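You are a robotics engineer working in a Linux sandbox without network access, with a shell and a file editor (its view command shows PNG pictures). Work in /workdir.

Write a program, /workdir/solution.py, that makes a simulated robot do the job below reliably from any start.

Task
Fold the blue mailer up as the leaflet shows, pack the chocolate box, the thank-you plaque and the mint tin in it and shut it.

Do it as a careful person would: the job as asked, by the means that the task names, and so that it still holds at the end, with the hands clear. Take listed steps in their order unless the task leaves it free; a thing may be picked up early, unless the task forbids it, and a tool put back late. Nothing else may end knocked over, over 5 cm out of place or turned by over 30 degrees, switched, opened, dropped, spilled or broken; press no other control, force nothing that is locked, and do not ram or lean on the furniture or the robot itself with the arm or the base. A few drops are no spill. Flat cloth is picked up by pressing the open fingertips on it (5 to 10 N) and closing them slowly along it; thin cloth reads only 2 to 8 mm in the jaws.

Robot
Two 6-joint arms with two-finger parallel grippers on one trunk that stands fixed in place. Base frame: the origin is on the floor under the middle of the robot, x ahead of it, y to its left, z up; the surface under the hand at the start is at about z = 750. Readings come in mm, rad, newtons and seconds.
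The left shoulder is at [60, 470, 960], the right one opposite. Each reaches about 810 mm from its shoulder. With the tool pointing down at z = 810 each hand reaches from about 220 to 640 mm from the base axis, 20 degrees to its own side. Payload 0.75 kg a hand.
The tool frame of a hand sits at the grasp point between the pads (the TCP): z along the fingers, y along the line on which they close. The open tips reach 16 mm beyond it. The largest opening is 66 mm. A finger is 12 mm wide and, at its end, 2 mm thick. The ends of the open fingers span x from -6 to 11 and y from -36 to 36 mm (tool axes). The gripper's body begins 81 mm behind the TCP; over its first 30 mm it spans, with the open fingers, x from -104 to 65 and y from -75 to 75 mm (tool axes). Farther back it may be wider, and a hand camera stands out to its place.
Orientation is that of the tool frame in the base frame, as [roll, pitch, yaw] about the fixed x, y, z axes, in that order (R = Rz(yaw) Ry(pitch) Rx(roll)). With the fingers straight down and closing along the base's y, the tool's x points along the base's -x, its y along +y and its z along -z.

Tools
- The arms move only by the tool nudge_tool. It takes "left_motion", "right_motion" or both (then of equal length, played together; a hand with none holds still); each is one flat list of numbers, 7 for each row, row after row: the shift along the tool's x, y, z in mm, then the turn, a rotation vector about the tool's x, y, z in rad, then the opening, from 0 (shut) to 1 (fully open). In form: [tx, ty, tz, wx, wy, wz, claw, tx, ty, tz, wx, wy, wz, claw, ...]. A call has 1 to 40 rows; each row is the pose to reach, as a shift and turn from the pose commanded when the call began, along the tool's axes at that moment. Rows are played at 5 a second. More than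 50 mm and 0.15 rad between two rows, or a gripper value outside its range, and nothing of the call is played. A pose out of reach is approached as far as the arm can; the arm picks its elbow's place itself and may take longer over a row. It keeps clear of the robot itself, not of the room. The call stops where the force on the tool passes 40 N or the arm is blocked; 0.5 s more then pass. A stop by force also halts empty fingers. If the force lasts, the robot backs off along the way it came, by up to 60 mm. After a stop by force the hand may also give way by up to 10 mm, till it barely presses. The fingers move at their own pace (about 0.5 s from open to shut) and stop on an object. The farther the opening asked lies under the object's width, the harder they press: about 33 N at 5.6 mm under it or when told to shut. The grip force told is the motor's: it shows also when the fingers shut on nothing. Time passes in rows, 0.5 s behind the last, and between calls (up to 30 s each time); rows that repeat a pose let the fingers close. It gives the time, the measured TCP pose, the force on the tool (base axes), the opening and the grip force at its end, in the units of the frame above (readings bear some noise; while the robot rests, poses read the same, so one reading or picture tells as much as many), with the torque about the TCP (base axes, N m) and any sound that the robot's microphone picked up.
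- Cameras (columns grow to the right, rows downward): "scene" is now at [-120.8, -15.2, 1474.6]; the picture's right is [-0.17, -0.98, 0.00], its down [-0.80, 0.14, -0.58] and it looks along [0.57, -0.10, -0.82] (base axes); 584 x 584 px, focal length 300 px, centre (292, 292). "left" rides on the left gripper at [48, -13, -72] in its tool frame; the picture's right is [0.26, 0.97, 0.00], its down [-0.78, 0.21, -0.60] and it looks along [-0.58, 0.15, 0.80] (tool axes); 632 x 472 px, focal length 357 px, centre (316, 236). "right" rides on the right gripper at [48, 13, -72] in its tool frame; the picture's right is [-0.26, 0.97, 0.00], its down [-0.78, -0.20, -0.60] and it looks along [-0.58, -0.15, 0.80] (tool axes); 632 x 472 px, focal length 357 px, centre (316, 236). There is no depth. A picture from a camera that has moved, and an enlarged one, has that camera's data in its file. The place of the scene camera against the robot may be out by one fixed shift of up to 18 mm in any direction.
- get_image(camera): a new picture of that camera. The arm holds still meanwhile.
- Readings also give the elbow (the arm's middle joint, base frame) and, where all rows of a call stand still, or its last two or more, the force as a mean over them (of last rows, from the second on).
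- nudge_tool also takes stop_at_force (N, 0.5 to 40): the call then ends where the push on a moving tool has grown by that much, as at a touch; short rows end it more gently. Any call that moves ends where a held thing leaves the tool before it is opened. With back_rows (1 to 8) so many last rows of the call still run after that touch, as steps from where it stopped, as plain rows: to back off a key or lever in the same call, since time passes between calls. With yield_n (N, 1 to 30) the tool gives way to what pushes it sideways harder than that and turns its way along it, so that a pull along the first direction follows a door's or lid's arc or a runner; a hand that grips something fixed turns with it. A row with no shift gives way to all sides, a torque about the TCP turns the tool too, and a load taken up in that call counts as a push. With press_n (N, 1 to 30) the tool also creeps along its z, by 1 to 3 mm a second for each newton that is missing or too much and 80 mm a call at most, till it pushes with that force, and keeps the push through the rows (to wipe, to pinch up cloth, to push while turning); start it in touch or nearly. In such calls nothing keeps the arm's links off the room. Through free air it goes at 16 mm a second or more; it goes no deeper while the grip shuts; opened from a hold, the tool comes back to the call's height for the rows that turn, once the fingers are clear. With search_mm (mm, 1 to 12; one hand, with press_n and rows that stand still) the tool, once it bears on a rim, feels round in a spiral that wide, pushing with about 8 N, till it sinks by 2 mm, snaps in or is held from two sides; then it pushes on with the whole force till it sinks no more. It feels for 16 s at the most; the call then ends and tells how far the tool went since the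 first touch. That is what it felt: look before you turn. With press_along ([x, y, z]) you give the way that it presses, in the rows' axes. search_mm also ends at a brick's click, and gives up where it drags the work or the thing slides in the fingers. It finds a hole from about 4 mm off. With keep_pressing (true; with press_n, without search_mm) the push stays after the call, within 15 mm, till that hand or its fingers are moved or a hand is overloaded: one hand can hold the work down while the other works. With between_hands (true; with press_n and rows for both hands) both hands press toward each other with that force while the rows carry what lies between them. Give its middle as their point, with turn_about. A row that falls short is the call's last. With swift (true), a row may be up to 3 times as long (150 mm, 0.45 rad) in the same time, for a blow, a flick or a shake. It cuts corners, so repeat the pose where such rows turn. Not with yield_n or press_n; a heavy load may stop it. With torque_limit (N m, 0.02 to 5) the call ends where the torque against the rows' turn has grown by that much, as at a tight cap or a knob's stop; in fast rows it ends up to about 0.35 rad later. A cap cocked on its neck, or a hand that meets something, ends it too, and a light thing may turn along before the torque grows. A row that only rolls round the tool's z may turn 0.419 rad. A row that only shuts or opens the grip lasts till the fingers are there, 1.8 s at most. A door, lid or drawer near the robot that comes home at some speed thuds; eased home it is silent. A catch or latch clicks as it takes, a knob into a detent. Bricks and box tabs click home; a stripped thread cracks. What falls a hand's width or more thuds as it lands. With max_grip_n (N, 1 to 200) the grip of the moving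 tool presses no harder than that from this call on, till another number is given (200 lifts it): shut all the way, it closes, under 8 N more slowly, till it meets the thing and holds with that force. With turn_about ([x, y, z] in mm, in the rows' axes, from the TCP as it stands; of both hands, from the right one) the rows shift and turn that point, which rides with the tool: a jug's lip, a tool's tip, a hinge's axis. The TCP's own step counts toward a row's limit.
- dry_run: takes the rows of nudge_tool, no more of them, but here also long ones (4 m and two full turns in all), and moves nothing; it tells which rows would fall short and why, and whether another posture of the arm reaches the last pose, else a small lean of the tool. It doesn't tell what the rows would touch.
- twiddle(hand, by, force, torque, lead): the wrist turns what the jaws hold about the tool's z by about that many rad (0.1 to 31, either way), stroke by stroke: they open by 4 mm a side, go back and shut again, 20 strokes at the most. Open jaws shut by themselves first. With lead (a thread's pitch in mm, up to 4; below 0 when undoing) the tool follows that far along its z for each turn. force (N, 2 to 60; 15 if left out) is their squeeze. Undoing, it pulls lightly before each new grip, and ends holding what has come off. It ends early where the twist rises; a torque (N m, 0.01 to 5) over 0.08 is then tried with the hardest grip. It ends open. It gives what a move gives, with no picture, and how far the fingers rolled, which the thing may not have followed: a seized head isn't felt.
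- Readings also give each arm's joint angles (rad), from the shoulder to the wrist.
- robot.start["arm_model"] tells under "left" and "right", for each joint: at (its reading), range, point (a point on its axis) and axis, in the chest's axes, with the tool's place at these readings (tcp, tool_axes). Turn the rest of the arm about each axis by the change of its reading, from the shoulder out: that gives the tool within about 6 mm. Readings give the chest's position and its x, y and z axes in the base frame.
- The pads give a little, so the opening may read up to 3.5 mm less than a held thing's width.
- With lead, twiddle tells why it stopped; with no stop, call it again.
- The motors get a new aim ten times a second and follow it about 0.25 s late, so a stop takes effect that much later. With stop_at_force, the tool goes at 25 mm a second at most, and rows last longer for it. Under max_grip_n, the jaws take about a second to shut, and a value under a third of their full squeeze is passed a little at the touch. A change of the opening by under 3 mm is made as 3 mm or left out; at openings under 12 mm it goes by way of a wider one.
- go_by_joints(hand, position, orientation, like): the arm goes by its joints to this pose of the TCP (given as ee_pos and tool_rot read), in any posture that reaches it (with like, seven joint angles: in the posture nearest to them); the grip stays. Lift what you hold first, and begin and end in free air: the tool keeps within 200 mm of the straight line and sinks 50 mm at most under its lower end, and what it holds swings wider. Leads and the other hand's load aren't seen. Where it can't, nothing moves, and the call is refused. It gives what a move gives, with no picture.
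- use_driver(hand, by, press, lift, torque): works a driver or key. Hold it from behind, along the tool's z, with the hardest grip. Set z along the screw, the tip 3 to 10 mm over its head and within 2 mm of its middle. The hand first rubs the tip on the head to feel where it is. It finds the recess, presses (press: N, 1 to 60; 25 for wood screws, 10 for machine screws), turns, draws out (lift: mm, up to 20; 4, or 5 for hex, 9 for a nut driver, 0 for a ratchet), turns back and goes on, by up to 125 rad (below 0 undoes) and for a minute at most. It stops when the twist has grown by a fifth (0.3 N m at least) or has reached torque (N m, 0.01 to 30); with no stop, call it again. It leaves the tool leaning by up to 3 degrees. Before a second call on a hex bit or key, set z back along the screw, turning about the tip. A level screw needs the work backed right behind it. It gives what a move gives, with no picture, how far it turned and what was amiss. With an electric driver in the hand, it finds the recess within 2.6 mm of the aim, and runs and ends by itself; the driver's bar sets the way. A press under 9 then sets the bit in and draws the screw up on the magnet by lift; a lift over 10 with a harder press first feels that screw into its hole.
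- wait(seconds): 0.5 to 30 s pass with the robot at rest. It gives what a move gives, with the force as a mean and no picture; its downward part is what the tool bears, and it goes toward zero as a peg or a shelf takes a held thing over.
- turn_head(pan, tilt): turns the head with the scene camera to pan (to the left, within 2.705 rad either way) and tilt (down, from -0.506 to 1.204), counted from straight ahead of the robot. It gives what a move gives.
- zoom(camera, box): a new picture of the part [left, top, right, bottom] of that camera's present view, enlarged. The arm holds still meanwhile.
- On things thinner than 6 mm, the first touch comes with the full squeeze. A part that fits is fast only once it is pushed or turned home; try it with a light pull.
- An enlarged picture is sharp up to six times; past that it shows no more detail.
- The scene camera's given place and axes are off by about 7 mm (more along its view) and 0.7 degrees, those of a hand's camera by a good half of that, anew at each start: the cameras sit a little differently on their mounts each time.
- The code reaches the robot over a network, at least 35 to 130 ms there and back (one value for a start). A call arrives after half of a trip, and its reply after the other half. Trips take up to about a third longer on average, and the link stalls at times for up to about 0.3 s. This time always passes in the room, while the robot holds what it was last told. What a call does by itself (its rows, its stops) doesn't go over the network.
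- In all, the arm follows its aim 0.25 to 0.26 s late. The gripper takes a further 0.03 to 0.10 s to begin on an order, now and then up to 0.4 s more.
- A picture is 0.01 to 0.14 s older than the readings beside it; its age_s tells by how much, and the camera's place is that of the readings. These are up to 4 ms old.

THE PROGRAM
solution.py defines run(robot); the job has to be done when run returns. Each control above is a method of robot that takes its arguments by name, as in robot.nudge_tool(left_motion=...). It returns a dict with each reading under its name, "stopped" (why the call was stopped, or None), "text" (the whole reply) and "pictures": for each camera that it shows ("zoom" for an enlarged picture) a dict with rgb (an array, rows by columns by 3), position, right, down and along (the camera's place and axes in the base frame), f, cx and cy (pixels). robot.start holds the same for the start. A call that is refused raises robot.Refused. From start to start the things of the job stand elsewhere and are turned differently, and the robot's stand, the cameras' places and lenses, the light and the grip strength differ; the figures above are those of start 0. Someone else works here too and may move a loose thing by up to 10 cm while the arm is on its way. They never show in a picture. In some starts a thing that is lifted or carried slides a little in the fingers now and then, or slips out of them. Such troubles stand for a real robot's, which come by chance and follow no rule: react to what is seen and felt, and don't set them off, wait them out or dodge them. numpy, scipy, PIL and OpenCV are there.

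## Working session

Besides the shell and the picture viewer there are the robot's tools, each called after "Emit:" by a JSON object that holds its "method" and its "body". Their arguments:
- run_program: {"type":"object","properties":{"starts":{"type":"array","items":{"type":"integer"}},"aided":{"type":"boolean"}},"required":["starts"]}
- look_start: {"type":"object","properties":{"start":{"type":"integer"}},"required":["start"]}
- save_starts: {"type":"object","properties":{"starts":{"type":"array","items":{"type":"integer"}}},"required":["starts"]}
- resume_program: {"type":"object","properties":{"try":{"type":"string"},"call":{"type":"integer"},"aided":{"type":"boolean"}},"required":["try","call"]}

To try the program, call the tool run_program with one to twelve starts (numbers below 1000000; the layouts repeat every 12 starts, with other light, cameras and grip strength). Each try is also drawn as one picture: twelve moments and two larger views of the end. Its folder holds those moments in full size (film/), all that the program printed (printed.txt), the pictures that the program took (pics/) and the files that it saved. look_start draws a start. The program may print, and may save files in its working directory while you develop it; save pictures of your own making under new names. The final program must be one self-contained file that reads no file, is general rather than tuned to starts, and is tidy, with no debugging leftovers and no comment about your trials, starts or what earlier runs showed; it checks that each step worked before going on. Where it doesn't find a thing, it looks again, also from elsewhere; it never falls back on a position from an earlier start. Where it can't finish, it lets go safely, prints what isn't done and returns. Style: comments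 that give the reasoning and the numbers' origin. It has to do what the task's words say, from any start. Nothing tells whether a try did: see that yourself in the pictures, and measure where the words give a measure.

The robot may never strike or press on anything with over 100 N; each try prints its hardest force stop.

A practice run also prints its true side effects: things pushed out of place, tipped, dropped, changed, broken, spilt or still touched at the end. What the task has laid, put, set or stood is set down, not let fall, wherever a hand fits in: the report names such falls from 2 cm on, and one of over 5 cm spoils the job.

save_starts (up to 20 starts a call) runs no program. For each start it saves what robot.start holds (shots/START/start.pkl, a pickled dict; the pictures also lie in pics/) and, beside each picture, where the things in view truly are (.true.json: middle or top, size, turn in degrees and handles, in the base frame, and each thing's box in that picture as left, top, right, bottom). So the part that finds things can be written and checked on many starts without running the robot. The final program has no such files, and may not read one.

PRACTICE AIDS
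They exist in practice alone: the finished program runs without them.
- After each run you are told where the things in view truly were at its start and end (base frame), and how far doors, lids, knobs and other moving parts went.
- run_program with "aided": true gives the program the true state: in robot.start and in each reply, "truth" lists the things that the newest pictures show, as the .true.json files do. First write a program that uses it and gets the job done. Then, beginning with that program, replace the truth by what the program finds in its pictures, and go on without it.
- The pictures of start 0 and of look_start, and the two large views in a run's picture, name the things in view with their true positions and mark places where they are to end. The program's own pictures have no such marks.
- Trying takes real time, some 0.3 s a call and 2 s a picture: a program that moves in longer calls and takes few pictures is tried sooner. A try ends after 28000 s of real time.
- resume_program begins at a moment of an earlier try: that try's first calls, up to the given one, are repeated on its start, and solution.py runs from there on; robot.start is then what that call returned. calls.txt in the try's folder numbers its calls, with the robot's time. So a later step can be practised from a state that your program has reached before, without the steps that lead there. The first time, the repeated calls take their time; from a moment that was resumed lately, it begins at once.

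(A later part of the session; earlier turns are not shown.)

```bash
cd /workdir; ls; ls dev; wc -l dev/*.py; ls runs | tail -5
```

```text
dev
pics
runs
shots
solution.py
start0
base0.py
col.py
geom.py
jerr.py
kin.py
lib.py
mk.py
mont.py
mot0.py
mot1.py
rect.py
sag.py
tips.py
vis0.py
   35 dev/base0.py
   66 dev/col.py
   20 dev/geom.py
   12 dev/jerr.py
   51 dev/kin.py
    3 dev/lib.py
    6 dev/mk.py
   16 dev/mont.py
   45 dev/mot0.py
  463 dev/mot1.py
   28 dev/rect.py
   35 dev/sag.py
    8 dev/tips.py
   54 dev/vis0.py
  842 total
048_start2
049_start2
050_start2
051_start2
052_start2
```

```bash
cd /workdir; cat dev/mot1.py
```

```text
import cv2
TIP=np.array([3.6,0,15.4]); TABLE=750.
LAG=np.radians([0.1,0.85,0.47,0.25,0.2,0.15]); SAG=np.radians([0,0.7,0.25,0,0.15,0])
KP=np.array([50,265,227,14,45,10.4])
def proj(p,X):
    d=np.asarray(X)-p['position']; z=d@p['along']
    return np.stack([p['cx']+p['f']*(d@p['right'])/z, p['cy']+p['f']*(d@p['down'])/z],-1)
def aim(direction,xhint):
    z=unit(direction); x=unit(np.asarray(xhint,float)-z*(z@xhint)); return np.c_[x,np.cross(z,x),z]
def tool(h,az,tilt,roll=0):
    """fingers lean by tilt from straight down, pointing toward azimuth az; roll 0: rail level, hand camera underneath"""
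    return Rz(az)@Ry(-tilt)@DOWN@Rz(roll)
class Dev:
    def __init__(s, robot, state=None):
        s.r = robot; s.last = robot.start; s.log=[]; s.n=0
        s.cmd = {h: (np.array(robot.start[h+'_ee_pos']), rpy(robot.start[h+'_tool_rot'])) for h in HANDS}
        s.claw = {h: robot.start[h+'_width']/66 for h in HANDS}
        s.off={'left':np.radians([-1.09,-0.31,0.58,2.97,0.67,-1.64]),'right':np.radians([1.77,0.34,-0.35,-6.45,-0.26,1.83])}
        s.shift={'left':np.array([5.5,-1.8,-0.9]),'right':np.array([-3.2,6.3,-1.])}
        s.qw={h:joints(s.last,h) for h in HANDS}; s.dir={h:np.zeros(6) for h in HANDS}
        s.tip={h:TIP.copy() for h in HANDS}; s.fing={h:0 for h in HANDS}; s.c=np.zeros(3); s.Rb=np.eye(3); s.bias={h:np.zeros(6) for h in HANDS}; s.F={h:np.zeros(3) for h in HANDS}
        if state: s.__dict__.update(pickle.loads(state))
    def state(s): return pickle.dumps({k:getattr(s,k) for k in ('cmd','claw','qw','dir','c','Rb','n','off','shift','bias','F','fing')})
    def call(s,name,**kw):
        r=getattr(s.r,name)(**kw); s.n+=1
        if 'left_ee_pos' in r: s.last=r
        return r
    def note(s,**kw): s.log.append(dict(n=s.n,state=s.state(),r={k:v for k,v in s.last.items() if k not in('text','pictures')},**kw))
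    def box(s,c,yaw): s.c=np.array([c[0],c[1],TABLE]); s.Rb=Rz(yaw)
    def qread(s,h): return ik(h,np.array(s.last[h+'_ee_pos']),rpy(s.last[h+'_tool_rot']),joints(s.last,h))
    def toff(s,h,c=None): return TIP+[0,s.fing[h]*33*(s.claw[h] if c is None else c),0]
    def tip_of(s,h,q,c=None):
        P,R=fk(h,q+s.off[h]); return s.Rb.T@(P+s.shift[h]+R@s.toff(h,c)-s.c), s.Rb.T@R
    def at(s,h): return s.tip_of(h,s.qread(h))
    def want(s,h): return s.tip_of(h,s.qw[h])
    def solve(s,h,T,R,near,c=None):
        R=s.Rb@R; q=ik(h,s.c+s.Rb@np.asarray(T,float)-R@s.toff(h,c)-s.shift[h],R,near+s.off[h])
        if q is None or not within(q-s.off[h],0.02): raise RuntimeError(f'{h} cannot reach {np.round(T)} {q}')
        return q-s.off[h]
    def sync(s,h,T,R):
        q=s.solve(h,T,R,s.qw[h]); P,Rr=fk(h,q)
        like=q*(np.array([-1,1,1,-1,1,-1]) if h=='left' else 1)
        s.call('go_by_joints',hand=h,position=[float(x) for x in P],orientation=[float(x) for x in Rot.from_matrix(Rr).as_euler('xyz')],like=[float(x) for x in np.insert(like,2,0)])
        s.dir[h]=np.sign(q-s.qw[h]); s.qw[h]=q; s.cmd[h]=(P,Rr); s.note(kind='sync')
    def run(s,kw={},**ways):
        """ways: hand -> list of (tip, R, claw, rows); rows may be None"""
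        paths={}
        for h,way in ways.items():
            T0,R0=s.want(h); q=s.qw[h]; path=[]; F0=s.F[h]; c0=s.claw[h]
            for T,R,c,*n in way:
                if len(T)==6:
                    q=T; path.append((q,c,np.zeros(3))); T0,R0=s.tip_of(h,q,c); F0=np.zeros(3); c0=c; continue
                T=np.array(T,float); R=R0 if R is None else R; w=rotvec(R0.T@R)
                F=np.array(n[1],float) if len(n)>1 else np.zeros(3)
                n=n[0] if n and n[0] else max(1,int(np.ceil(np.linalg.norm(T-T0)/30)),int(np.ceil(np.linalg.norm(w)/0.11)))
                for i in range(1,n+1):
                    ci=c0+(c-c0)*i/n; q=s.solve(h,T0+(T-T0)*i/n,R0@rotmat(w*i/n),q,ci); path.append((q,ci,F0+(F-F0)*i/n))
                T0,R0,F0,c0=T,R,F,c
            paths[h]=path
        n=max(len(p) for p in paths.values()); aims={}
        for h,p in paths.items():
            aims[h]=[(*s.cmd[h],s.claw[h])]
            for q,c,F in list(p)+[p[-1]]*(n-len(p)):
                s.dir[h]=np.clip(s.dir[h]+(q-s.qw[h])/np.radians(0.15),-1,1); s.qw[h]=q
                P,R,ax,pt=chain(h,q); s.F[h]=F
                aims[h].append((*fk(h,q-SAG+LAG*s.dir[h]+s.bias[h]+np.cross(ax,P+R@s.toff(h,c)-pt)@(s.Rb@F)/1000/KP),c))
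        fine={h:[] for h in paths}
        for i in range(n):
            k=max(int(max(np.linalg.norm(a[i+1][0]-a[i][0])/48,np.linalg.norm(rotvec(a[i][1].T@a[i+1][1]))/0.145))+1 for a in aims.values())
            for h,a in aims.items():
                (P0,R0,c0),(P1,R1,c1)=a[i:i+2]
                fine[h]+=[(P0+(P1-P0)*j/k,R0@rotmat(rotvec(R0.T@R1)*j/k),c0+(c1-c0)*j/k) for j in range(1,k+1)]
        i=0; N=len(fine[h]); s.heard=''
        while i<N:
            args={}; before=dict(s.cmd)
            for h,p in fine.items():
                p0,R0=s.cmd[h]; rows=[]
                for P,R,c in p[i:i+40]: rows+=list(R0.T@(P-p0))+list(rotvec(R0.T@R))+[min(max(c,0),1)]
                args[h+'_motion']=[float(x) for x in rows]; s.cmd[h]=(P,R); s.claw[h]=c
            s.call('nudge_tool',**args,**kw); s.note(kind='move',hands=list(paths)); i0=i; i+=40
            extra=[l for l in s.last['text'].split('\n') if not l.startswith(('left','right','chest','head','time_s','stopped'))]
            if extra: print(s.n,extra); s.heard+=str(extra)
            for k in s.last:
                if 'out of reach' in k: raise RuntimeError(k+s.last[k])
            if s.last['stopped']:
                print(s.n,'STOPPED',s.last['stopped'][:90])
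                for h in HANDS: s.cmd[h]=(np.array(s.last[h+'_ee_pos']),rpy(s.last[h+'_tool_rot']))
                if 'held thing' in s.last['stopped']:
                    i=min(i0+int(s.last['stopped'].split()[3])-1,N-1)
                    for h in HANDS:
                        if h not in fine: fine[h]=[(*before[h],s.claw[h])]*N
                    continue
                for h in HANDS: s.qw[h]=s.qread(h); s.dir[h]*=0; s.bias[h]*=0; s.F[h]=np.zeros(3)
                s.note(kind='stop')
                raise RuntimeError('stopped')
        return s.last
    def posture(s,h,T,R,c,flip=False):
        Rw=s.Rb@R; q1=ik(h,s.c+s.Rb@np.asarray(T,float)-Rw@s.toff(h,c)-s.shift[h],Rw)
        if flip: q1=q1+[0,0,0,np.pi,-2*q1[4],np.pi]
        q1=q1-s.off[h]; q1[[3,5]]=(q1[[3,5]]+np.pi)%(2*np.pi)-np.pi
        if not within(q1,0.02): raise RuntimeError(f'{h} posture {q1}')
        return q1
    def jrows(s,h,q0,q1,c):
        for n in range(1,200):
            qs=[q0+(q1-q0)*i/n for i in range(n+1)]; path=[fk(h,q) for q in qs]
            if np.abs(q1-q0).max()/n<0.2 and all(np.linalg.norm(a[0]-b[0])<35 and np.linalg.norm(rotvec(a[1].T@b[1]))<0.12 for a,b in zip(path,path[1:])): break
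        return [(q,None,c) for q in qs[1:]]
    def jway(s,h,T,R,c,flip=False):
        q0=s.qw[h]; q1=s.posture(h,T,R,c,flip)
        if q0[4]*q1[4]<0:
            m=q0+(q1-q0)*q0[4]/(q0[4]-q1[4]); e=np.array([0,0,0,0,0.2*np.sign(q0[4]),0])
            s.run(**{h:s.jrows(h,q0,m+e,c)}); s.hop(h,m-e); q0=m-e
        return s.jrows(h,q0,q1,c)
    def hop(s,h,q):
        P,Rr=fk(h,q); like=q*(np.array([-1,1,1,-1,1,-1]) if h=='left' else 1); t=s.last['time_s']
        s.call('go_by_joints',hand=h,position=[float(x) for x in P],orientation=[float(x) for x in Rot.from_matrix(Rr).as_euler('xyz')],like=[float(x) for x in np.insert(like,2,0)])
        s.dir[h]=np.clip(s.dir[h]+(q-s.qw[h])/np.radians(0.15),-1,1); s.qw[h]=q; s.cmd[h]=(P,Rr); s.bias[h]=np.zeros(6); s.note(kind='sync')
        print(s.n,'hop',h,round(s.last['time_s']-t,1),np.degrees(joints(s.last,h)-q).round(1))
    def learn(s,*hands,gain=0.5):
        for h in hands or HANDS: s.bias[h]=s.bias[h]+gain*np.array([.5,1,1,1,1,1])*(s.qw[h]-s.qread(h))
        s.note(kind='learn')
    def qs(s):
        for h in HANDS: print(h,s.last[h+'_joint angles'],'bias',np.degrees(s.bias[h]).round(2))
    def pic(s,cam,box=None):
        r=s.call('get_image',camera=cam) if box is None else s.call('zoom',camera=cam,box=[float(b) for b in box])
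        p=r['pictures'][cam if box is None else 'zoom']
        if cam=='scene' and box is None: s.scene=p
        s.note(kind='pic',cam=cam,pic=p,truth=r.get('truth')); s.truth=r.get('truth') or []
        return p
    def view(s,at=(0,0,30),half=200,tag=''):
        if not hasattr(s,'scene'): s.pic('scene')
        X=s.c+s.Rb@np.array(at,float); q=proj(s.scene,X); w=half*s.scene['f']/((X-s.scene['position'])@s.scene['along'])
        s.pic('scene',[q[0]-w,q[1]-w,q[0]+w,q[1]+w]); ang(s,'view',None,[])
    def angles(s,tag=''):
        short=lambda n:''.join(w[0] for w in n.split()[2:]) if 'lid' not in n else n[12:].replace('left ','l').replace('right ','r').replace('lid wing','wing')
        out=[f"{short(t['name'])}={t['now']:.0f}" for t in sorted(s.truth,key=lambda t:t['name']) if 'now' in t]
        b=[f"box {t['centre']} {t['yaw']+90} tilt {t['tilt']}" for t in s.truth if t['name']=='blue mailer']
        print(f'[{s.n}]',tag,*b,*out)
    def show(s,tag='',hands=HANDS):
        for h in hands:
            T,R=s.at(h); Tw,Rw=s.want(h)
            print(f'[{s.n}]',tag,h[0],'tip',T.round(1),'err',(T-Tw).round(1),'rot',np.degrees(rotvec(R@Rw.T)).round(1),'F',(s.Rb.T@s.last[h+'_contact_force']).round(1),'w',s.last[h+'_width'])
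def run(robot):
    np.set_printoptions(suppress=True,linewidth=200)
    D=Dev(robot,STATE)
    try: main(D)
    except Exception as e:
        import traceback; print('ERROR',repr(e)[:200],[(f.name,f.lineno) for f in traceback.extract_tb(e.__traceback__)][:5])
    finally:
        pickle.dump(D.log,open('log.pkl','wb'))
def short(n): return ''.join(w[0] for w in n.split()[2:]) if 'lid' not in n else n[12:].replace('left ','l').replace('right ','r').replace('lid wing','wing')
SEEN={}
def ang(D,tag='',cam='left',hands=('left',)):
    if cam: D.pic(cam)
    new={short(t['name']):round(t['now']) for t in sorted(D.truth,key=lambda t:t['name']) if 'now' in t}
    txt=' '.join(f'{k}={v}' for k,v in new.items() if SEEN.get(k,0)!=v); SEEN.update(new)
    print(D.n,tag,txt,*[(t['centre'],t['yaw']+90,t['tilt']) for t in D.truth if t['name']=='blue mailer'], *[D.at(h)[0].round(1) for h in hands])
def locate(D):
    """box pose from the true pivots"""
    M={'left outer wall':(0,98.1),'right outer wall':(0,-98.1),'front wall':(-56.5,0),'back wall':(56.5,0)}
    D.pic('scene'); A=[];B=[];yaws=[]
    for t in D.truth:
        k=t['name'][12:]
        if k in M: A.append(M[k]);B.append(t['pivot'][:2])
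        if t['name']=='blue mailer': A.append((0,0));B.append(t['centre'][:2])
        if k in ('left outer wall','right outer wall'): yaws.append(np.arctan(t['axis'][1]/t['axis'][0]))
    A=np.array(A,float);B=np.array(B,float); a=A-A.mean(0); b=B-B.mean(0)
    yaw=np.arctan2((a[:,0]*b[:,1]-a[:,1]*b[:,0]).sum(),(a*b).sum()) if len(A)>1 else 0
    if yaws: yaw=(yaw+np.mean(yaws))/2
    c=B.mean(0)-rz(yaw)[:2,:2]@A.mean(0); D.box(c,np.degrees(yaw)); D.note(kind='locate')
    print(D.n,'box',c.round(1),round(np.degrees(yaw),1),' '.join(f"{short(t['name'])}={t['now']:.0f}" for t in sorted(D.truth,key=lambda t:t['name']) if 'now' in t and abs(t['now'])>0.9))
def pad(h,opening=66): return np.array([3.6,SIDE[h]*opening/2,15.4])
def here(D,h,dz=0,claw=None):
    T,R=D.want(h); return (T+[0,0,dz],R,D.claw[h] if claw is None else claw)
def setdown(D,**spots):
    """spots: hand -> (xy, R, claw, z, force)"""
    D.run(**{h:[([*p[0],p[3]+14],p[1],p[2])] for h,p in spots.items()}); D.learn(*spots)
    D.run(**{h:[([*p[0],p[3]],p[1],p[2],3,[0,0,-p[4]])] for h,p in spots.items()})
def scene_ang(D,tag='',hands=HANDS): ang(D,tag,'scene',hands)
def hold(D,h,xy,R,claw,force=16):
    D.fing[h]=0
    D.run(**{h:[([*xy,110],R,claw),([*xy,17],R,claw)]}); D.learn(h)
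    D.run(**{h:[([*xy,3],R,claw,3,[0,0,-force])]})
def follow(D,h):
    """the box goes with the holding fingertips"""
    T,R=D.at(h); T0,R0=D.held; d=(T-T0)*[1,1,0]; a=rotvec(R@R0.T)[2]
    print(D.n,'follow',d.round(1),round(np.degrees(a),1))
def ear(D,h,end,first=False,z=32,tilt=62,wait=3,look=False):
    s=SIDE[h]; R=tool(h,-90*s,tilt); D.fing[h]=-end*s
    P=lambda n,v,dz=0:[end*(56.5-n),s*v,z+dz]
    F=lambda n,v:[-end*n,-s*v,0]
    if first: D.run(**{h:D.jway(h,P(-55,175,60),R,0,flip=True)})
    D.run(**{h:[(P(-55,175,15),R,0),(P(-55,165),R,0)]}); D.learn(h)
    D.run(**{h:[(P(-55,132),R,0),(P(0,132),R,0,4,F(1,0)),(P(16,126),R,0.3,2,F(1,0.5))]})
    if look: D.show('peg',[h]); scene_ang(D,'',[])
    D.run(**{h:[(P(24,112),R,0.7,2,F(0.5,1.5)),(P(26,95),R,0.85,2,F(0,2)),(P(24,80),R,0.85,2,F(0,2)),(P(20,66),R,0.6,2,F(0,2)),(P(14,58),R,0.4,2,F(0,1))]})
    if look: D.show('peg',[h]); D.view([0,s*60,50],170)
    D.run(**{h:[(P(3,58),R,0.07,3)]}); D.call('wait',seconds=wait); D.show('pinch',[h])
    if look: D.view([0,s*60,50],170)
    D.run(**{h:[(P(30,62),R,0.8,3),(P(48,75),R,1,2),(P(48,165),R,1)]}); scene_ang(D,'ear',[h])
def side_up(D,h,U=0,skip=False):
    s=SIDE[h]; D.fing[h]=s; RT=lambda t:tool(h,-90*s,t,-90*s)
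    def arc(piv,a,r,t,Fr=0,Ft=0,n=1,off=0.4,c=1):
        a=np.radians(a); e=np.array([0,s*np.cos(a),np.sin(a)]); k=np.array([0,-s*np.sin(a),np.cos(a)])
        return (np.array([U,s*piv,1.4])+r*e-off*k,RT(t),c,n,-Fr*e+Ft*k)
    if not skip:
        D.run(**{h:D.jway(h,[U,s*259,70],RT(20),1)})
        setdown(D,**{h:((U,s*259),RT(20),1,0.6,1)}); D.show('down',[h])
        D.run(**{h:[arc(176.7,0,74.8,20,5,-1,4)]}); D.show('poke',[h])
    D.run(**{h:[arc(176.7,a,74.8,20,5,1.2) for a in (3,6,9,12,16,20,25,30,35,40,45,50)]}); ang(D,'up',h,[h])
    D.run(**{h:[arc(176.7,46,92,20,n=2),arc(176.7,9,92,45,n=4),([U,s*258,8],RT(58),1),([U,s*216,6],RT(58),1,3)]}); ang(D,'under',h,[h])
    D.run(**{h:[arc(98.1,a,np.interp(a,[0,60,98],[117,104,96]),np.interp(a,[10,90],[58,80]),0,1,2 if a<30 else 1,1.4) for a in (10,20,30,40,50,60,70,80,88)]}); scene_ang(D,'raised',[h])
def side_roll(D,h,U=0,look=True):
    s=SIDE[h]; D.fing[h]=s; RT=lambda t:Ry(-np.interp(t,[0,55],[18,0]))@tool(h,-90*s,t,-90*s)
    at=lambda z,t,w,n=2,F=(0,0),v=100.5:([U,s*v,z],RT(t),w/66,n,[0,-s*F[0],-F[1]])
    D.run(**{h:[at(75,80,66,F=(1,0)),at(57,80,66,F=(2,0)),at(56,76,42,F=(2,0))]}); scene_ang(D,'',[h])
    for t,F in ((62,(4,1.5)),(48,(3.5,3)),(34,(2,4)),(20,(0.5,4))):
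        D.run(**{h:[at(56,t,42,3,F)]}); scene_ang(D,f't{t}',[h])
    D.view([0,s*80,60],150)
    D.run(**{h:[at(52,8,38,3,(0,3)),at(44,0,34,3,(0,2))]}); scene_ang(D,'t0',[h])
    D.run(**{h:[at(34,0,22,4,(0,1))]}); scene_ang(D,'w22',[h])
    D.run(**{h:[at(33,0,6,3)]}); D.call('wait',seconds=1); D.show('shut',[h]); D.view([0,s*80,60],150)
def fork(phi,r,v,tilt,n=None,up=0,F=None):
    h='right'; s=-1
    Q=Ry(-phi); roll=min(phi,40+(phi-40)*0.6,85); elev=np.interp(phi,[60,140,165],[0,14,24])
    F=min(phi/10,1)*0.26*np.radians(0.45*phi+6)/r*1000 if F is None else F
    return (np.array([56.5,0,1.4])+Q@np.array([r,s*v,up]),Rx(-elev)@Ry(-roll)@tool(h,90,tilt,90),1,n,Q@[0,0,F])
def front_wall(D,V=30,top=152):
< truncated lines 229-263 >
...,1)]})
    D.fing[h]=-s
    D.run(**{h:[([U,s*266,30],RT(44),0,4),([U,s*264,7],RT(44),0,2)]}); D.learn(h)
    D.run(**{h:[([U,s*240,6],RT(44),0,3)]+[arc(98.1,a,np.interp(a,[2,12,24,40,60,90],[141,136,126,112,101,98]),np.interp(a,[2,12,24,90],[44,58,66,62]),0,0.8,2 if a<30 else 1,1.4,0) for a in (6,12,18,24,32,40,50,60,70,80,88,93)]}); scene_ang(D,'raised',[h])
def side_roll(D,h,U=0,look=True):
    s=SIDE[h]; D.fing[h]=-s; RT=lambda t:Ry(-np.interp(t,[0,55],[18,0]))@tool(h,-90*s,t,-90*s)
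    def at(B,C,a,t,w,F=None,n=2):
        B,P=np.radians([B,B+C]); d=lambda x:np.array([0,-s*np.sin(x),np.cos(x)]); k=d(P+np.pi/2)
        T=np.array([U,s*98.1,76.6])+6.8*d(B)+a*d(P)-1.4*k
        if w is None: w=(100.5-s*T[1])/np.cos(np.radians(t))
        return (T,RT(t),w/66,n,k*(100/(a+6) if F is None else F))
    kw={'max_grip_n':200}
    D.run(**{h:[at(5,24,9,50,4,1.5),at(12,33,8,38,20,6),at(30,35,8,30,26,9)]}); scene_ang(D,'30',[h])
    D.run(**{h:[at(55,35,8,22,28,8),at(80,35,9,14,28,8),at(95,35,11,8,28,8)]}); scene_ang(D,'95',[h])
    D.run(kw,**{h:[at(92,38,20,5,32,4),at(92,48,28,2,32,3)]}); scene_ang(D,'140',[h])
    D.fing[h]=0
    D.run(kw,**{h:[([U,s*92,47],RT(0),18/66,2,[0,0,-1]),([U,s*94.7,44],RT(0),5/66,3,[0,0,-4])]}); scene_ang(D,'shut',[h]); D.show('',[h])
    D.run(kw,**{h:[([U,s*94.7,38],RT(0),5/66,3,[0,0,-14])]}); D.view([0,s*70,50],120)
def lidgrip(th,psi,c,F=0,n=2,d=25,v=-74,elev=25,off=0):
    T=np.array([56.5,v,1.4])+Ry(-th)@[74.9,0,0]+Ry(-psi)@[d,0,-off]
    return (T,Rx(-elev)@Ry(-psi)@tool('right',90,90,90),c,n,[0,0,-F])
def back_wall(D):
    h='right'; s=-1; kw={'max_grip_n':200}
    RH=tool('left',-35,38,90); HP=[-43,35]
    D.run(left=[here(D,'left',45),([*HP,45],None,0)],right=[([150,s*170,30],None,1),fork(0,92,150,55,up=20)])
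    D.run(left=D.jway('left',[*HP,35],RH,0)); D.learn()
    D.run(left=[([*HP,15],RH,0)],right=[fork(0,92,148,55,up=9)]); D.learn()
    D.run(left=[([*HP,3],RH,0,3,[0,0,-18])],right=[fork(0,92,146,55,2,up=1.5),fork(0,92,95,55,6,up=1.5)])
    def open_at(a,F=None,v=-74):
        T,R,c,n,_=lidgrip(a,min(a,105),1,d=21,v=v,off=1.4); return (T,R,1,2,Ry(-a)@[0,0,2.5 if F is None else F])
    D.run(right=[fork(8,92,93,58,2),fork(16,92,91,65,2),fork(25,92,88,72,2),fork(35,92,84,80,2)]+[fork(a,93,80,82,2) for a in (45,55,65)]+[open_at(a) for a in (80,92,105)]); scene_ang(D,'open')
    D.fing[h]=-1
    T,R,c,n,_=lidgrip(105,105,0,d=23,off=1.4)
    D.run(kw,right=[(T,R,0,5,Ry(-105)@[0,0,2.5])]); D.fing[h]=0; scene_ang(D,'pinched'); D.show('',[h])
    G=lambda th,psi,F,Fh:lidgrip(th,psi,0,d=23)[:4]+([-Fh,0,-F],)
    D.run(kw,right=[G(120,105,3,2),G(135,100,5,1),G(146,97,9,0)]); scene_ang(D,'146')
    D.run(kw,right=[G(156,95,12,0)]); D.call('wait',seconds=8); D.show(); D.view([0,-20,60],220)
    D.run(kw,right=[G(146,95,5,0),G(135,92,2,0),G(120,85,1,0.5),G(105,75,0,0.5),G(88,60,0,0)]); scene_ang(D,'back')
    T,R=D.want(h)
    D.run(kw,right=[(T,R,0.6,3),(T+R@[0,0,-110],R,0.6)]); locate(D)
def front_wall(D,V=60,top=150):
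    h='right'
    RH=tool('left',-75,38,-90); HP=[34,84]
    D.run(left=[here(D,'left',50),([-50,120,70],None,0)],right=[([100,-230,130],None,1)])
    D.fing[h]=1; RF=lambda lean,t=12:Rx(lean)@tool(h,0,t,-90)
    D.run(left=D.jway('left',[-10,110,45],RH,0),right=D.jway(h,[-120,-130,90],RF(8),1))
    D.run(right=[([-138,V,40],RF(8),1)],left=[([*HP,30],RH,0)]); D.learn()
    setdown(D,left=(HP,RH,0,3,19),right=((-138,V),RF(8),1,0.6,1))
    def arc(a,r,Fr=0,Ft=0,n=1,off=0.4):
        lean=np.interp(a,[50,100],[8,28]); c=np.interp(a,[90,130],[1,0.35])
        a=np.radians(a); e=np.array([-np.cos(a),0,np.sin(a)]); t=np.array([np.sin(a),0,np.cos(a)])
        return (np.array([-56.5,V,1.4])+r*e-off*t,RF(lean),c,n,-Fr*e+Ft*t)
    Ft=lambda a,r:0.26*np.radians(min(a,0.45*a+6))/r*1000
    D.run(right=[arc(0,74,5,-1,4)],left=[([*HP,3],RH,0,4,[-3,0,-19])])
    D.run(right=[arc(a,74,5,1+Ft(a,74)) for a in (3,6,9,12,16,20,25,30,35,40,45,50)]); ang(D,'up',h,HANDS)
    D.run(right=[arc(48,90,n=2),arc(10,84,n=3),arc(10,60,n=2)]+[arc(a,60,0,Ft(a,60),2 if a<50 else 1,off=1.4) for a in range(20,131,10)])
    D.run(right=[arc(a,60,0,Ft(a,60),1,1.4) for a in np.linspace(136,top,3)]); D.call('wait',seconds=7); D.show(); scene_ang(D)
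    D.run(right=[arc(a,60,0,max(0,(a-88)/13),1,1.4) for a in range(140,59,-10)]+[([-95,V,110],None,1),([-95,-150,110],None,1)],left=[([*HP,3],RH,0,9,[0,0,-16])]); scene_ang(D)
    D.run(left=[here(D,'left',30),([0,110,110],None,0)]); locate(D)
def aside(D,h,R,c,flip=False):
    s=SIDE[h]; T,_=D.want(h); D.fing[h]=0; T,_=D.want(h)
    way=[([*T[:2],max(T[2],100)],None,D.claw[h])] if abs(T[1])<150 else []
    D.run(**{h:way+[([-20,s*200,130],None,D.claw[h])]})
    D.run(**{h:D.jway(h,[-20,s*200,130],R,c,flip)})
def brace(D,h,v):
    s=SIDE[h]; R=tool(h,-90*s,0,180)
    if np.linalg.norm(rotvec(R.T@D.want(h)[1]))>0.3: aside(D,h,R,56/66)
    else: D.run(**{h:[here(D,h,15)]})
    D.fing[h]=0
    if D.want(h)[0][2]>90: D.run(**{h:[([-25,s*v,100],R,0.3),([-8,s*v,60],R,0.3)]})
    D.run(**{h:[([0,s*v,17],R,56/66)]}); D.learn(h)
    D.run(**{h:[([0,s*v,3],R,56/66,3,[0,0,-18])]})
def unbrace(D,h):
    T,R=D.want(h); D.run(**{h:[(T+[0,0,12],R,0.3,3),([-10,T[1],60],R,0.3),([-25,T[1],100],R,0.3)]})
def ear(D,h,end,z=27,tilt=67,wait=3):
    s=SIDE[h]; R=tool(h,-90*s,tilt); D.fing[h]=-end*s; kw={'max_grip_n':200}
    P=lambda n,v,dz=0:[end*(56.5-n),s*v,z+dz]
    F=lambda n,v:[-end*n,-s*v,0]
    D.run(**{h:[([D.want(h)[0][0],s*180,z+25],R,0),(P(-55,180,15),R,0),(P(-55,165),R,0)]}); D.learn(h,gain=0.8)
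    D.run(**{h:[(P(-54,122),R,0),(P(-36,123),R,0,2,F(0.5,0)),(P(-18,129),R,0,2,F(1,-0.3)),(P(0,131),R,0,2,F(1,0)),(P(16,126),R,0.3,2,F(1,0.5)),
       (P(24,112),R,0.7,2,F(0.5,1.5)),(P(26,95),R,0.85,2,F(0,2)),(P(24,80),R,0.85,2,F(0,2)),(P(18,70),R,0.6,2,F(0,2)),(P(12,68),R,0.4,2,F(0,1))]}); scene_ang(D,'peg',[h])
    D.run(kw,**{h:[(P(4,68),R,0.07,3)]}); D.call('wait',seconds=wait); D.show('pinch',[h]); scene_ang(D,'',[])
    D.run(kw,**{h:[(P(30,70),R,0.8,3),(P(46,80),R,1,2),(P(48,180),R,1)]}); scene_ang(D,'ear',[h])
def unbrace(D,h):
    T,R=D.want(h); D.run(**{h:[(T+[0,0,4],R,D.claw[h],2),(T+[0,0,10],R,D.claw[h],1),(T+[0,0,16],R,0.3,2),([-10,T[1],60],R,0.3),([-25,T[1],100],R,0.3)]})
def side_roll(D,h,U=2):
    s=SIDE[h]; D.fing[h]=-s; RT=lambda t:Ry(-np.interp(t,[0,55],[12,0]))@tool(h,-90*s,t,-90*s); kw={'max_grip_n':200}
    def at(v,z,t,w=None,F=(0,0),n=2):
        if w is None: w=(100-v)/np.cos(np.radians(t))
        return ([U,s*v,z],RT(t),w/66,n,[0,-s*F[0],-F[1]])
    for way in ([at(84,97,56,20,(4.5,0.5)),at(72,96,48,40,(4,1.5))],[at(60,92,38,56,(3,2)),at(50,80,26,58,(2,2.5))],[at(47,66,18,None,(2,2.5)),at(51,49,10,None,(2,2))],
        [at(63,33,4,None,(2,2)),at(78,22,0,None,(1,2))],[at(93,17,0,None,(0,2),3)]):
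        D.run(kw,**{h:way}); scene_ang(D,'',[h])
    D.show('',[h]); D.view([0,s*70,50],120)
    T,R=D.want(h); D.fing[h]=0; T,R=D.want(h)
    D.run(kw,**{h:[(T,R,0.6,4)]}); D.view([0,s*70,50],120)
def side_roll(D,h,U=2):
    s=SIDE[h]; D.fing[h]=-s; RT=lambda t:Ry(-np.interp(t,[0,55],[12,0]))@tool(h,-90*s,t,-90*s); kw={'max_grip_n':200}
    def at(v,z,t,w=0,F=(0,0),n=None):
        if w is None: w=(100-v)/np.cos(np.radians(t))
        return ([U,s*v,z],RT(t),w/66,n,[0,-s*F[0],-F[1]])
    for way in ([at(78,101,72,0,(2,0.5),2),at(60,97,78,0,(2,1.5),3)],[at(58,88,78,0,(3,12),4)],[at(58,80,66,0,(2,15),3),at(58,74.5,58,0,(0,15),3),at(58,74.5,58,0,(0,15),8)],
        [at(57,78,45,0,(0,3),3),at(57,80,20,0,(0,2)),at(57,81,0,0,(0,2))],[at(57,81,0,56,(0,2),4),at(55,68,4,56,(0,2.5),2)],[at(56,50,6,48,(0,2.5),3),at(66,34,4,None,(0,2),3)],
        [at(78,24,0,None,(0,2),3)],[at(93,20,0,None,(0,2),4)]):
        D.run(kw,**{h:way}); scene_ang(D,'',[h]); D.show('',[h])
    D.view([0,s*70,50],120)
    T,R=D.want(h); D.fing[h]=0; T,R=D.want(h)
    D.run(kw,**{h:[(T,R,0.6,4)]}); D.view([0,s*70,50],120)
def side_at(h,U=2):
    s=SIDE[h]; RT=lambda t:Ry(-np.interp(t,[0,55],[12,0]))@tool(h,-90*s,t,-90*s)
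    def at(v,z,t,w=0,F=(0,0),n=None):
        if w is None: w=(100-v)/np.cos(np.radians(t))
        return ([U,s*v,z],RT(t),w/66,n,[0,-s*F[0],-F[1]])
    return at
def side_fork(D,h,look=True):
    s=SIDE[h]; D.fing[h]=-s; at=side_at(h); kw={'max_grip_n':200}
    for way in ([at(165,100,52,53)],[at(100,98,52,53,(1,0),4),at(66,96,50,None,(2,1),3)],[at(52,80,30,None,(2,2.5),4)],[at(50,62,17,None,(1.5,2.5),3)],[at(56,44,8,None,(1.5,2.5),3)],[at(70,29,3,None,(1,2),3)],
        [at(84,22,0,None,(0,2),3)],[at(92,20,0,6,(0,1),3)]):
        D.run(kw,**{h:way}); scene_ang(D,'',[h]); D.show('',[h])
        if D.last['stopped']: return
    D.view([0,s*70,50],120)
    T,R=D.want(h); D.fing[h]=0; T,R=D.want(h)
    D.run(kw,**{h:[(T,R,0.6,4)]}); D.view([0,s*70,50],120)
def side_at(h,U=0):
    s=SIDE[h]; RT=lambda t:Rz(12*s*np.interp(t,[20,60],[0,1]))@Ry(-np.interp(t,[0,55],[12,0]))@tool(h,-90*s,t,-90*s)
    def at(v,z,t,w=0,F=(0,0),n=None):
        if w is None: w=(100-v)/np.cos(np.radians(t))
        return ([U,s*v,z],RT(t),w/66,n,[0,-s*F[0],-F[1]])
    return at
def side_close(D,h):
    s=SIDE[h]; D.fing[h]=-s; at=side_at(h); kw={'max_grip_n':200}
    D.run(**{h:[at(78,101,72,0,(2,0.5),2),at(60,97,78,0,(2,1.5),3),at(58,88,76,0,(3,12),4),at(58,81,68,0,(2,15),3),at(58,78,64,0,(1,15),3)]}); D.call('wait',seconds=5); scene_ang(D,'ironed',[h])
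    D.run(**{h:[at(62,90,66,0,(0,1),3),at(110,102,62,0,n=4),at(170,102,55,0,n=3),at(165,100,52,53),at(100,98,52,53,(1,0),4),at(66,96,50,None,(2,1),3),at(52,80,30,None,(2,2.5),4),at(50,62,17,None,(1.5,2.5),3),at(56,44,8,None,(1.5,2.5),3),at(70,29,3,None,(1,2),3)]}); scene_ang(D,'fork',[h])
    D.run(**{h:[at(84,22,0,None,(0,2),3),at(92,20,0,6,(0,1),3),at(92,20,0,6,(0,1),3)]}); scene_ang(D,'pinched',[h])
    D.fing[h]=0; T,R=D.want(h)
    D.run(**{h:[(T,R,0.5,3),(T+[0,0,85],R,0.5)]}); D.fing[h]=-s; scene_ang(D,'off',[h])
    D.run(**{h:[at(60,105,68,0),at(60,92,68,0),at(60,81,68,0,(0,14),4),at(60,81,68,0,(0,14),4)]}); scene_ang(D,'pressed',[h])
    D.run(**{h:[at(60,100,68,0,n=3),at(170,110,60,0)]}); scene_ang(D,'done',[h])
def side_under(D,h,U=0):
    s=SIDE[h]; D.fing[h]=s; RT=lambda t:tool(h,-90*s,t,-90*s)
    def arc(piv,a,r,t,Fr=0,Ft=0,n=1,off=0.4,c=1):
        a=np.radians(a); e=np.array([0,s*np.cos(a),np.sin(a)]); k=np.array([0,-s*np.sin(a),np.cos(a)])
        return (np.array([U,s*piv,1.4])+r*e-off*k,RT(t),c,n,-Fr*e+Ft*k)
    D.bias[h]*=0
    D.run(**{h:D.jway(h,[U,s*260,60],RT(20),1)+[([U,s*260,14],RT(20),1,3)]}); D.show('hover',[h]); D.learn(h,gain=0.8)
    D.run(**{h:[([U,s*260,0],RT(20),1,3,[0,0,-3])]}); D.show('down',[h])
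    D.run(**{h:[arc(176.7,0,74.8,20,6,-3,4)]}); D.show('poke',[h])
    D.run(**{h:[arc(176.7,a,74.8,20,5,1.2) for a in (3,6,9,12,16,20,25,30,35,40,45,50)]}); ang(D,'up',h,[h])
    side_raise(D,h,U)
HINGE=np.array([60.4,0,76.2])
def seat(D,h):
    at=side_at(h); D.fing[h]=-SIDE[h]
    D.run(**{h:[at(60,105,68,0),at(60,92,68,0),at(60,81,68,0,(0,14),4),at(60,81,68,0,(0,14),4)]}); scene_ang(D,'pressed',[h])
    D.run(**{h:[at(60,100,68,0,n=3),at(170,110,60,0)]})
def tuck_bend(D,h,lam=46,top=112):
    s=SIDE[h]; D.fing[h]=0; D.bias[h]*=0
    def P(th,v,c,n=None): return (HINGE+Ry(-lam)@[107.1,s*v,0]+Ry(-lam-th)@[34,0,0],Ry(-lam-th)@tool(h,-90*s,90,-90*s),c,n)
    D.run(**{h:D.jway(h,*P(0,200,1)[:3],flip=True)}); D.run(**{h:[P(0,110,1)]}); D.learn(h)
    D.run(**{h:[P(0,66,1),P(0,66,0,5)]}); scene_ang(D,'pinched',[h]); D.show('',[h])
    D.run(**{h:[P(t,66,0,3) for t in np.linspace(16,top,7)]}); scene_ang(D,'bent',[h]); D.show('',[h]); D.call('wait',seconds=3)
    D.run(**{h:[P(t,66,0,3) for t in (95,80,64)]+[P(64,66,0.5,3),P(64,190,0.5)]}); scene_ang(D,'off',[h])
def wing(D,h,lam=46,wait=1.5):
    s=SIDE[h]; D.fing[h]=-s; R=Ry(-lam)@tool(h,-90*s,90,-90*s); D.bias[h]*=0
    P=lambda n,v,c,k=None,F=(0,0):(HINGE+Ry(-lam)@[60,s*v,n],R,c,k,Ry(-lam)@[0,-s*F[1],F[0]])
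    D.run(**{h:D.jway(h,*P(-30,195,0)[:3],flip=True)}); D.run(**{h:[P(-30,170,0)]}); D.learn(h)
    D.run(**{h:[P(-26,125,0),P(0,127,0,3,(2,0)),P(18,122,0.3,2,(2,1)),P(30,108,0.7,2,(1,2)),P(34,90,0.85,2,(0,2.5))]}); scene_ang(D,'90',[h])
    D.run(**{h:[P(30,74,0.8,2,(0,2.5)),P(22,62,0.6,2,(0,2)),P(14,58,0.4,2,(0,1))]}); scene_ang(D,'peg',[h])
    D.run(**{h:[P(4,58,0.07,3)]}); D.call('wait',seconds=wait); scene_ang(D,'pinch',[h]); D.show('',[h])
    D.run(**{h:[P(30,58,0.8,3),P(50,70,1,2),P(56,90,1,2)]}); scene_ang(D,'open',[h])
    D.run(**{h:[P(56,190,1)]}); scene_ang(D,'off',[h])
def pack(D,h,name,width,floor):
    s=SIDE[h]; D.fing[h]=0; D.bias[h]*=0; D.pic('scene')
    t=[t for t in D.truth if t['name']==name][0]; X=D.Rb.T@(np.array(t['centre'])-D.c); yaw=t['yaw']-np.degrees(np.arctan2(D.Rb[1,0],D.Rb[0,0]))
    yaw=(yaw+90*s+90)%180-90-90*s
    R=tool(h,yaw,0,180); RP=tool(h,-90*s,0,180); xy=X[:2]
    D.run(**{h:D.jway(h,[*xy,90],R,1)+[([*xy,28],R,1)]}); D.learn(h,gain=0.8)
    D.run(**{h:[([*xy,4],R,1,3)]}); D.show('down',[h])
    D.run({'max_grip_n':25},**{h:[([*xy,4],R,0,6)]}); D.show('grip',[h]); z0=D.at(h)[0][2]
    D.run(**{h:[([*xy,30],R,0,3),([-25,s*190,30],RP,0),([-25,s*180,100],RP,0),([-25,s*20,100],RP,0),([2,0,96],RP,0),([2,0,floor+z0+14],RP,0)]}); D.show('over',[h]); D.learn(h,gain=0.8)
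    D.run(**{h:[([2,0,floor+z0],RP,0,3,[0,0,-2])]}); D.show('set',[h])
    c=(width+7)/66
    D.run({'max_grip_n':200},**{h:[([2,0,floor+z0+1],RP,c,3),([2,0,100],RP,c),([-25,s*20,105],RP,0.5),([-25,s*200,110],RP,0.5)]}); scene_ang(D,'',[])
    print([(t['name'],(D.Rb.T@(np.array(t['centre'])-D.c)).round(0),t['yaw'],t.get('tilt')) for t in D.truth if t['name']==name])
def shut(D,h='right',o='left',d=33,V=-15):
    s=SIDE[h]; so=SIDE[o]; D.fing[o]=0; D.bias[o]*=0; D.bias[h]*=0
    RH=tool(o,-90*so,68,-90*so); R=tool(h,-90*s,50); D.fing[h]=s
    def P(e,th,w,n=3,out=0,F=0):
        e,a=np.radians([e,th-e]); K=np.array([59-107*np.cos(e),V,76+107*np.sin(e)]); nn=np.array([-np.sin(a),0,np.cos(a)])
        return (K+d*np.array([-np.cos(a),0,-np.sin(a)])+(1.4+out)*nn,R,w/66,n,-F*nn)
    D.run(**{o:D.jway(o,[-15,so*150,110],RH,0)+[([-15,so*91,96],RH,0)]}); D.learn(o,gain=0.8)
    D.run(**{o:[([-15,so*91,80.5],RH,0,4,[0,0,-15])]}); D.show('hold',[o])
    T=P(130,60,60,out=35)[0]
    D.run(**{h:D.jway(h,[T[0],s*170,T[2]],R,60/66)+[P(130,60,60,None,35)]}); D.learn(h); scene_ang(D,'behind',[h])
    for way in ([P(128,62,60,F=1),P(114,66,60,F=2),P(100,68,60,F=2)],[P(88,70,60,F=2),P(75,72,60,F=2)],[P(65,76,60,F=2),P(58,84,60,F=2.5)],[P(52,98,56,F=3.5),P(47,112,48,F=4.5)],[P(40,114,54,F=4.5),P(32,113,63,F=4.5)]):
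        D.run(**{h:way}); scene_ang(D,'',[h]); D.show('',[h])
    D.view([0,0,70],150)
    D.fing[h]=-s; A=lambda z,F,n=3:([4,V,z],R,1,n,[0,0,-F])
    D.run(**{h:[A(99,3)]}); scene_ang(D,'',[h])
    D.run(**{o:[here(D,o,12),([-15,so*180,110],None,0)]})
    D.run(**{h:[A(88,4),A(77.5,8),A(77.5,8)]}); scene_ang(D,'down',[h]); D.call('wait',seconds=8)
    D.run(**{h:[A(90,0),A(130,0),([0,s*200,140],R,1)]}); scene_ang(D,'off',[]); D.call('wait',seconds=8); D.view([0,0,70],150)
```

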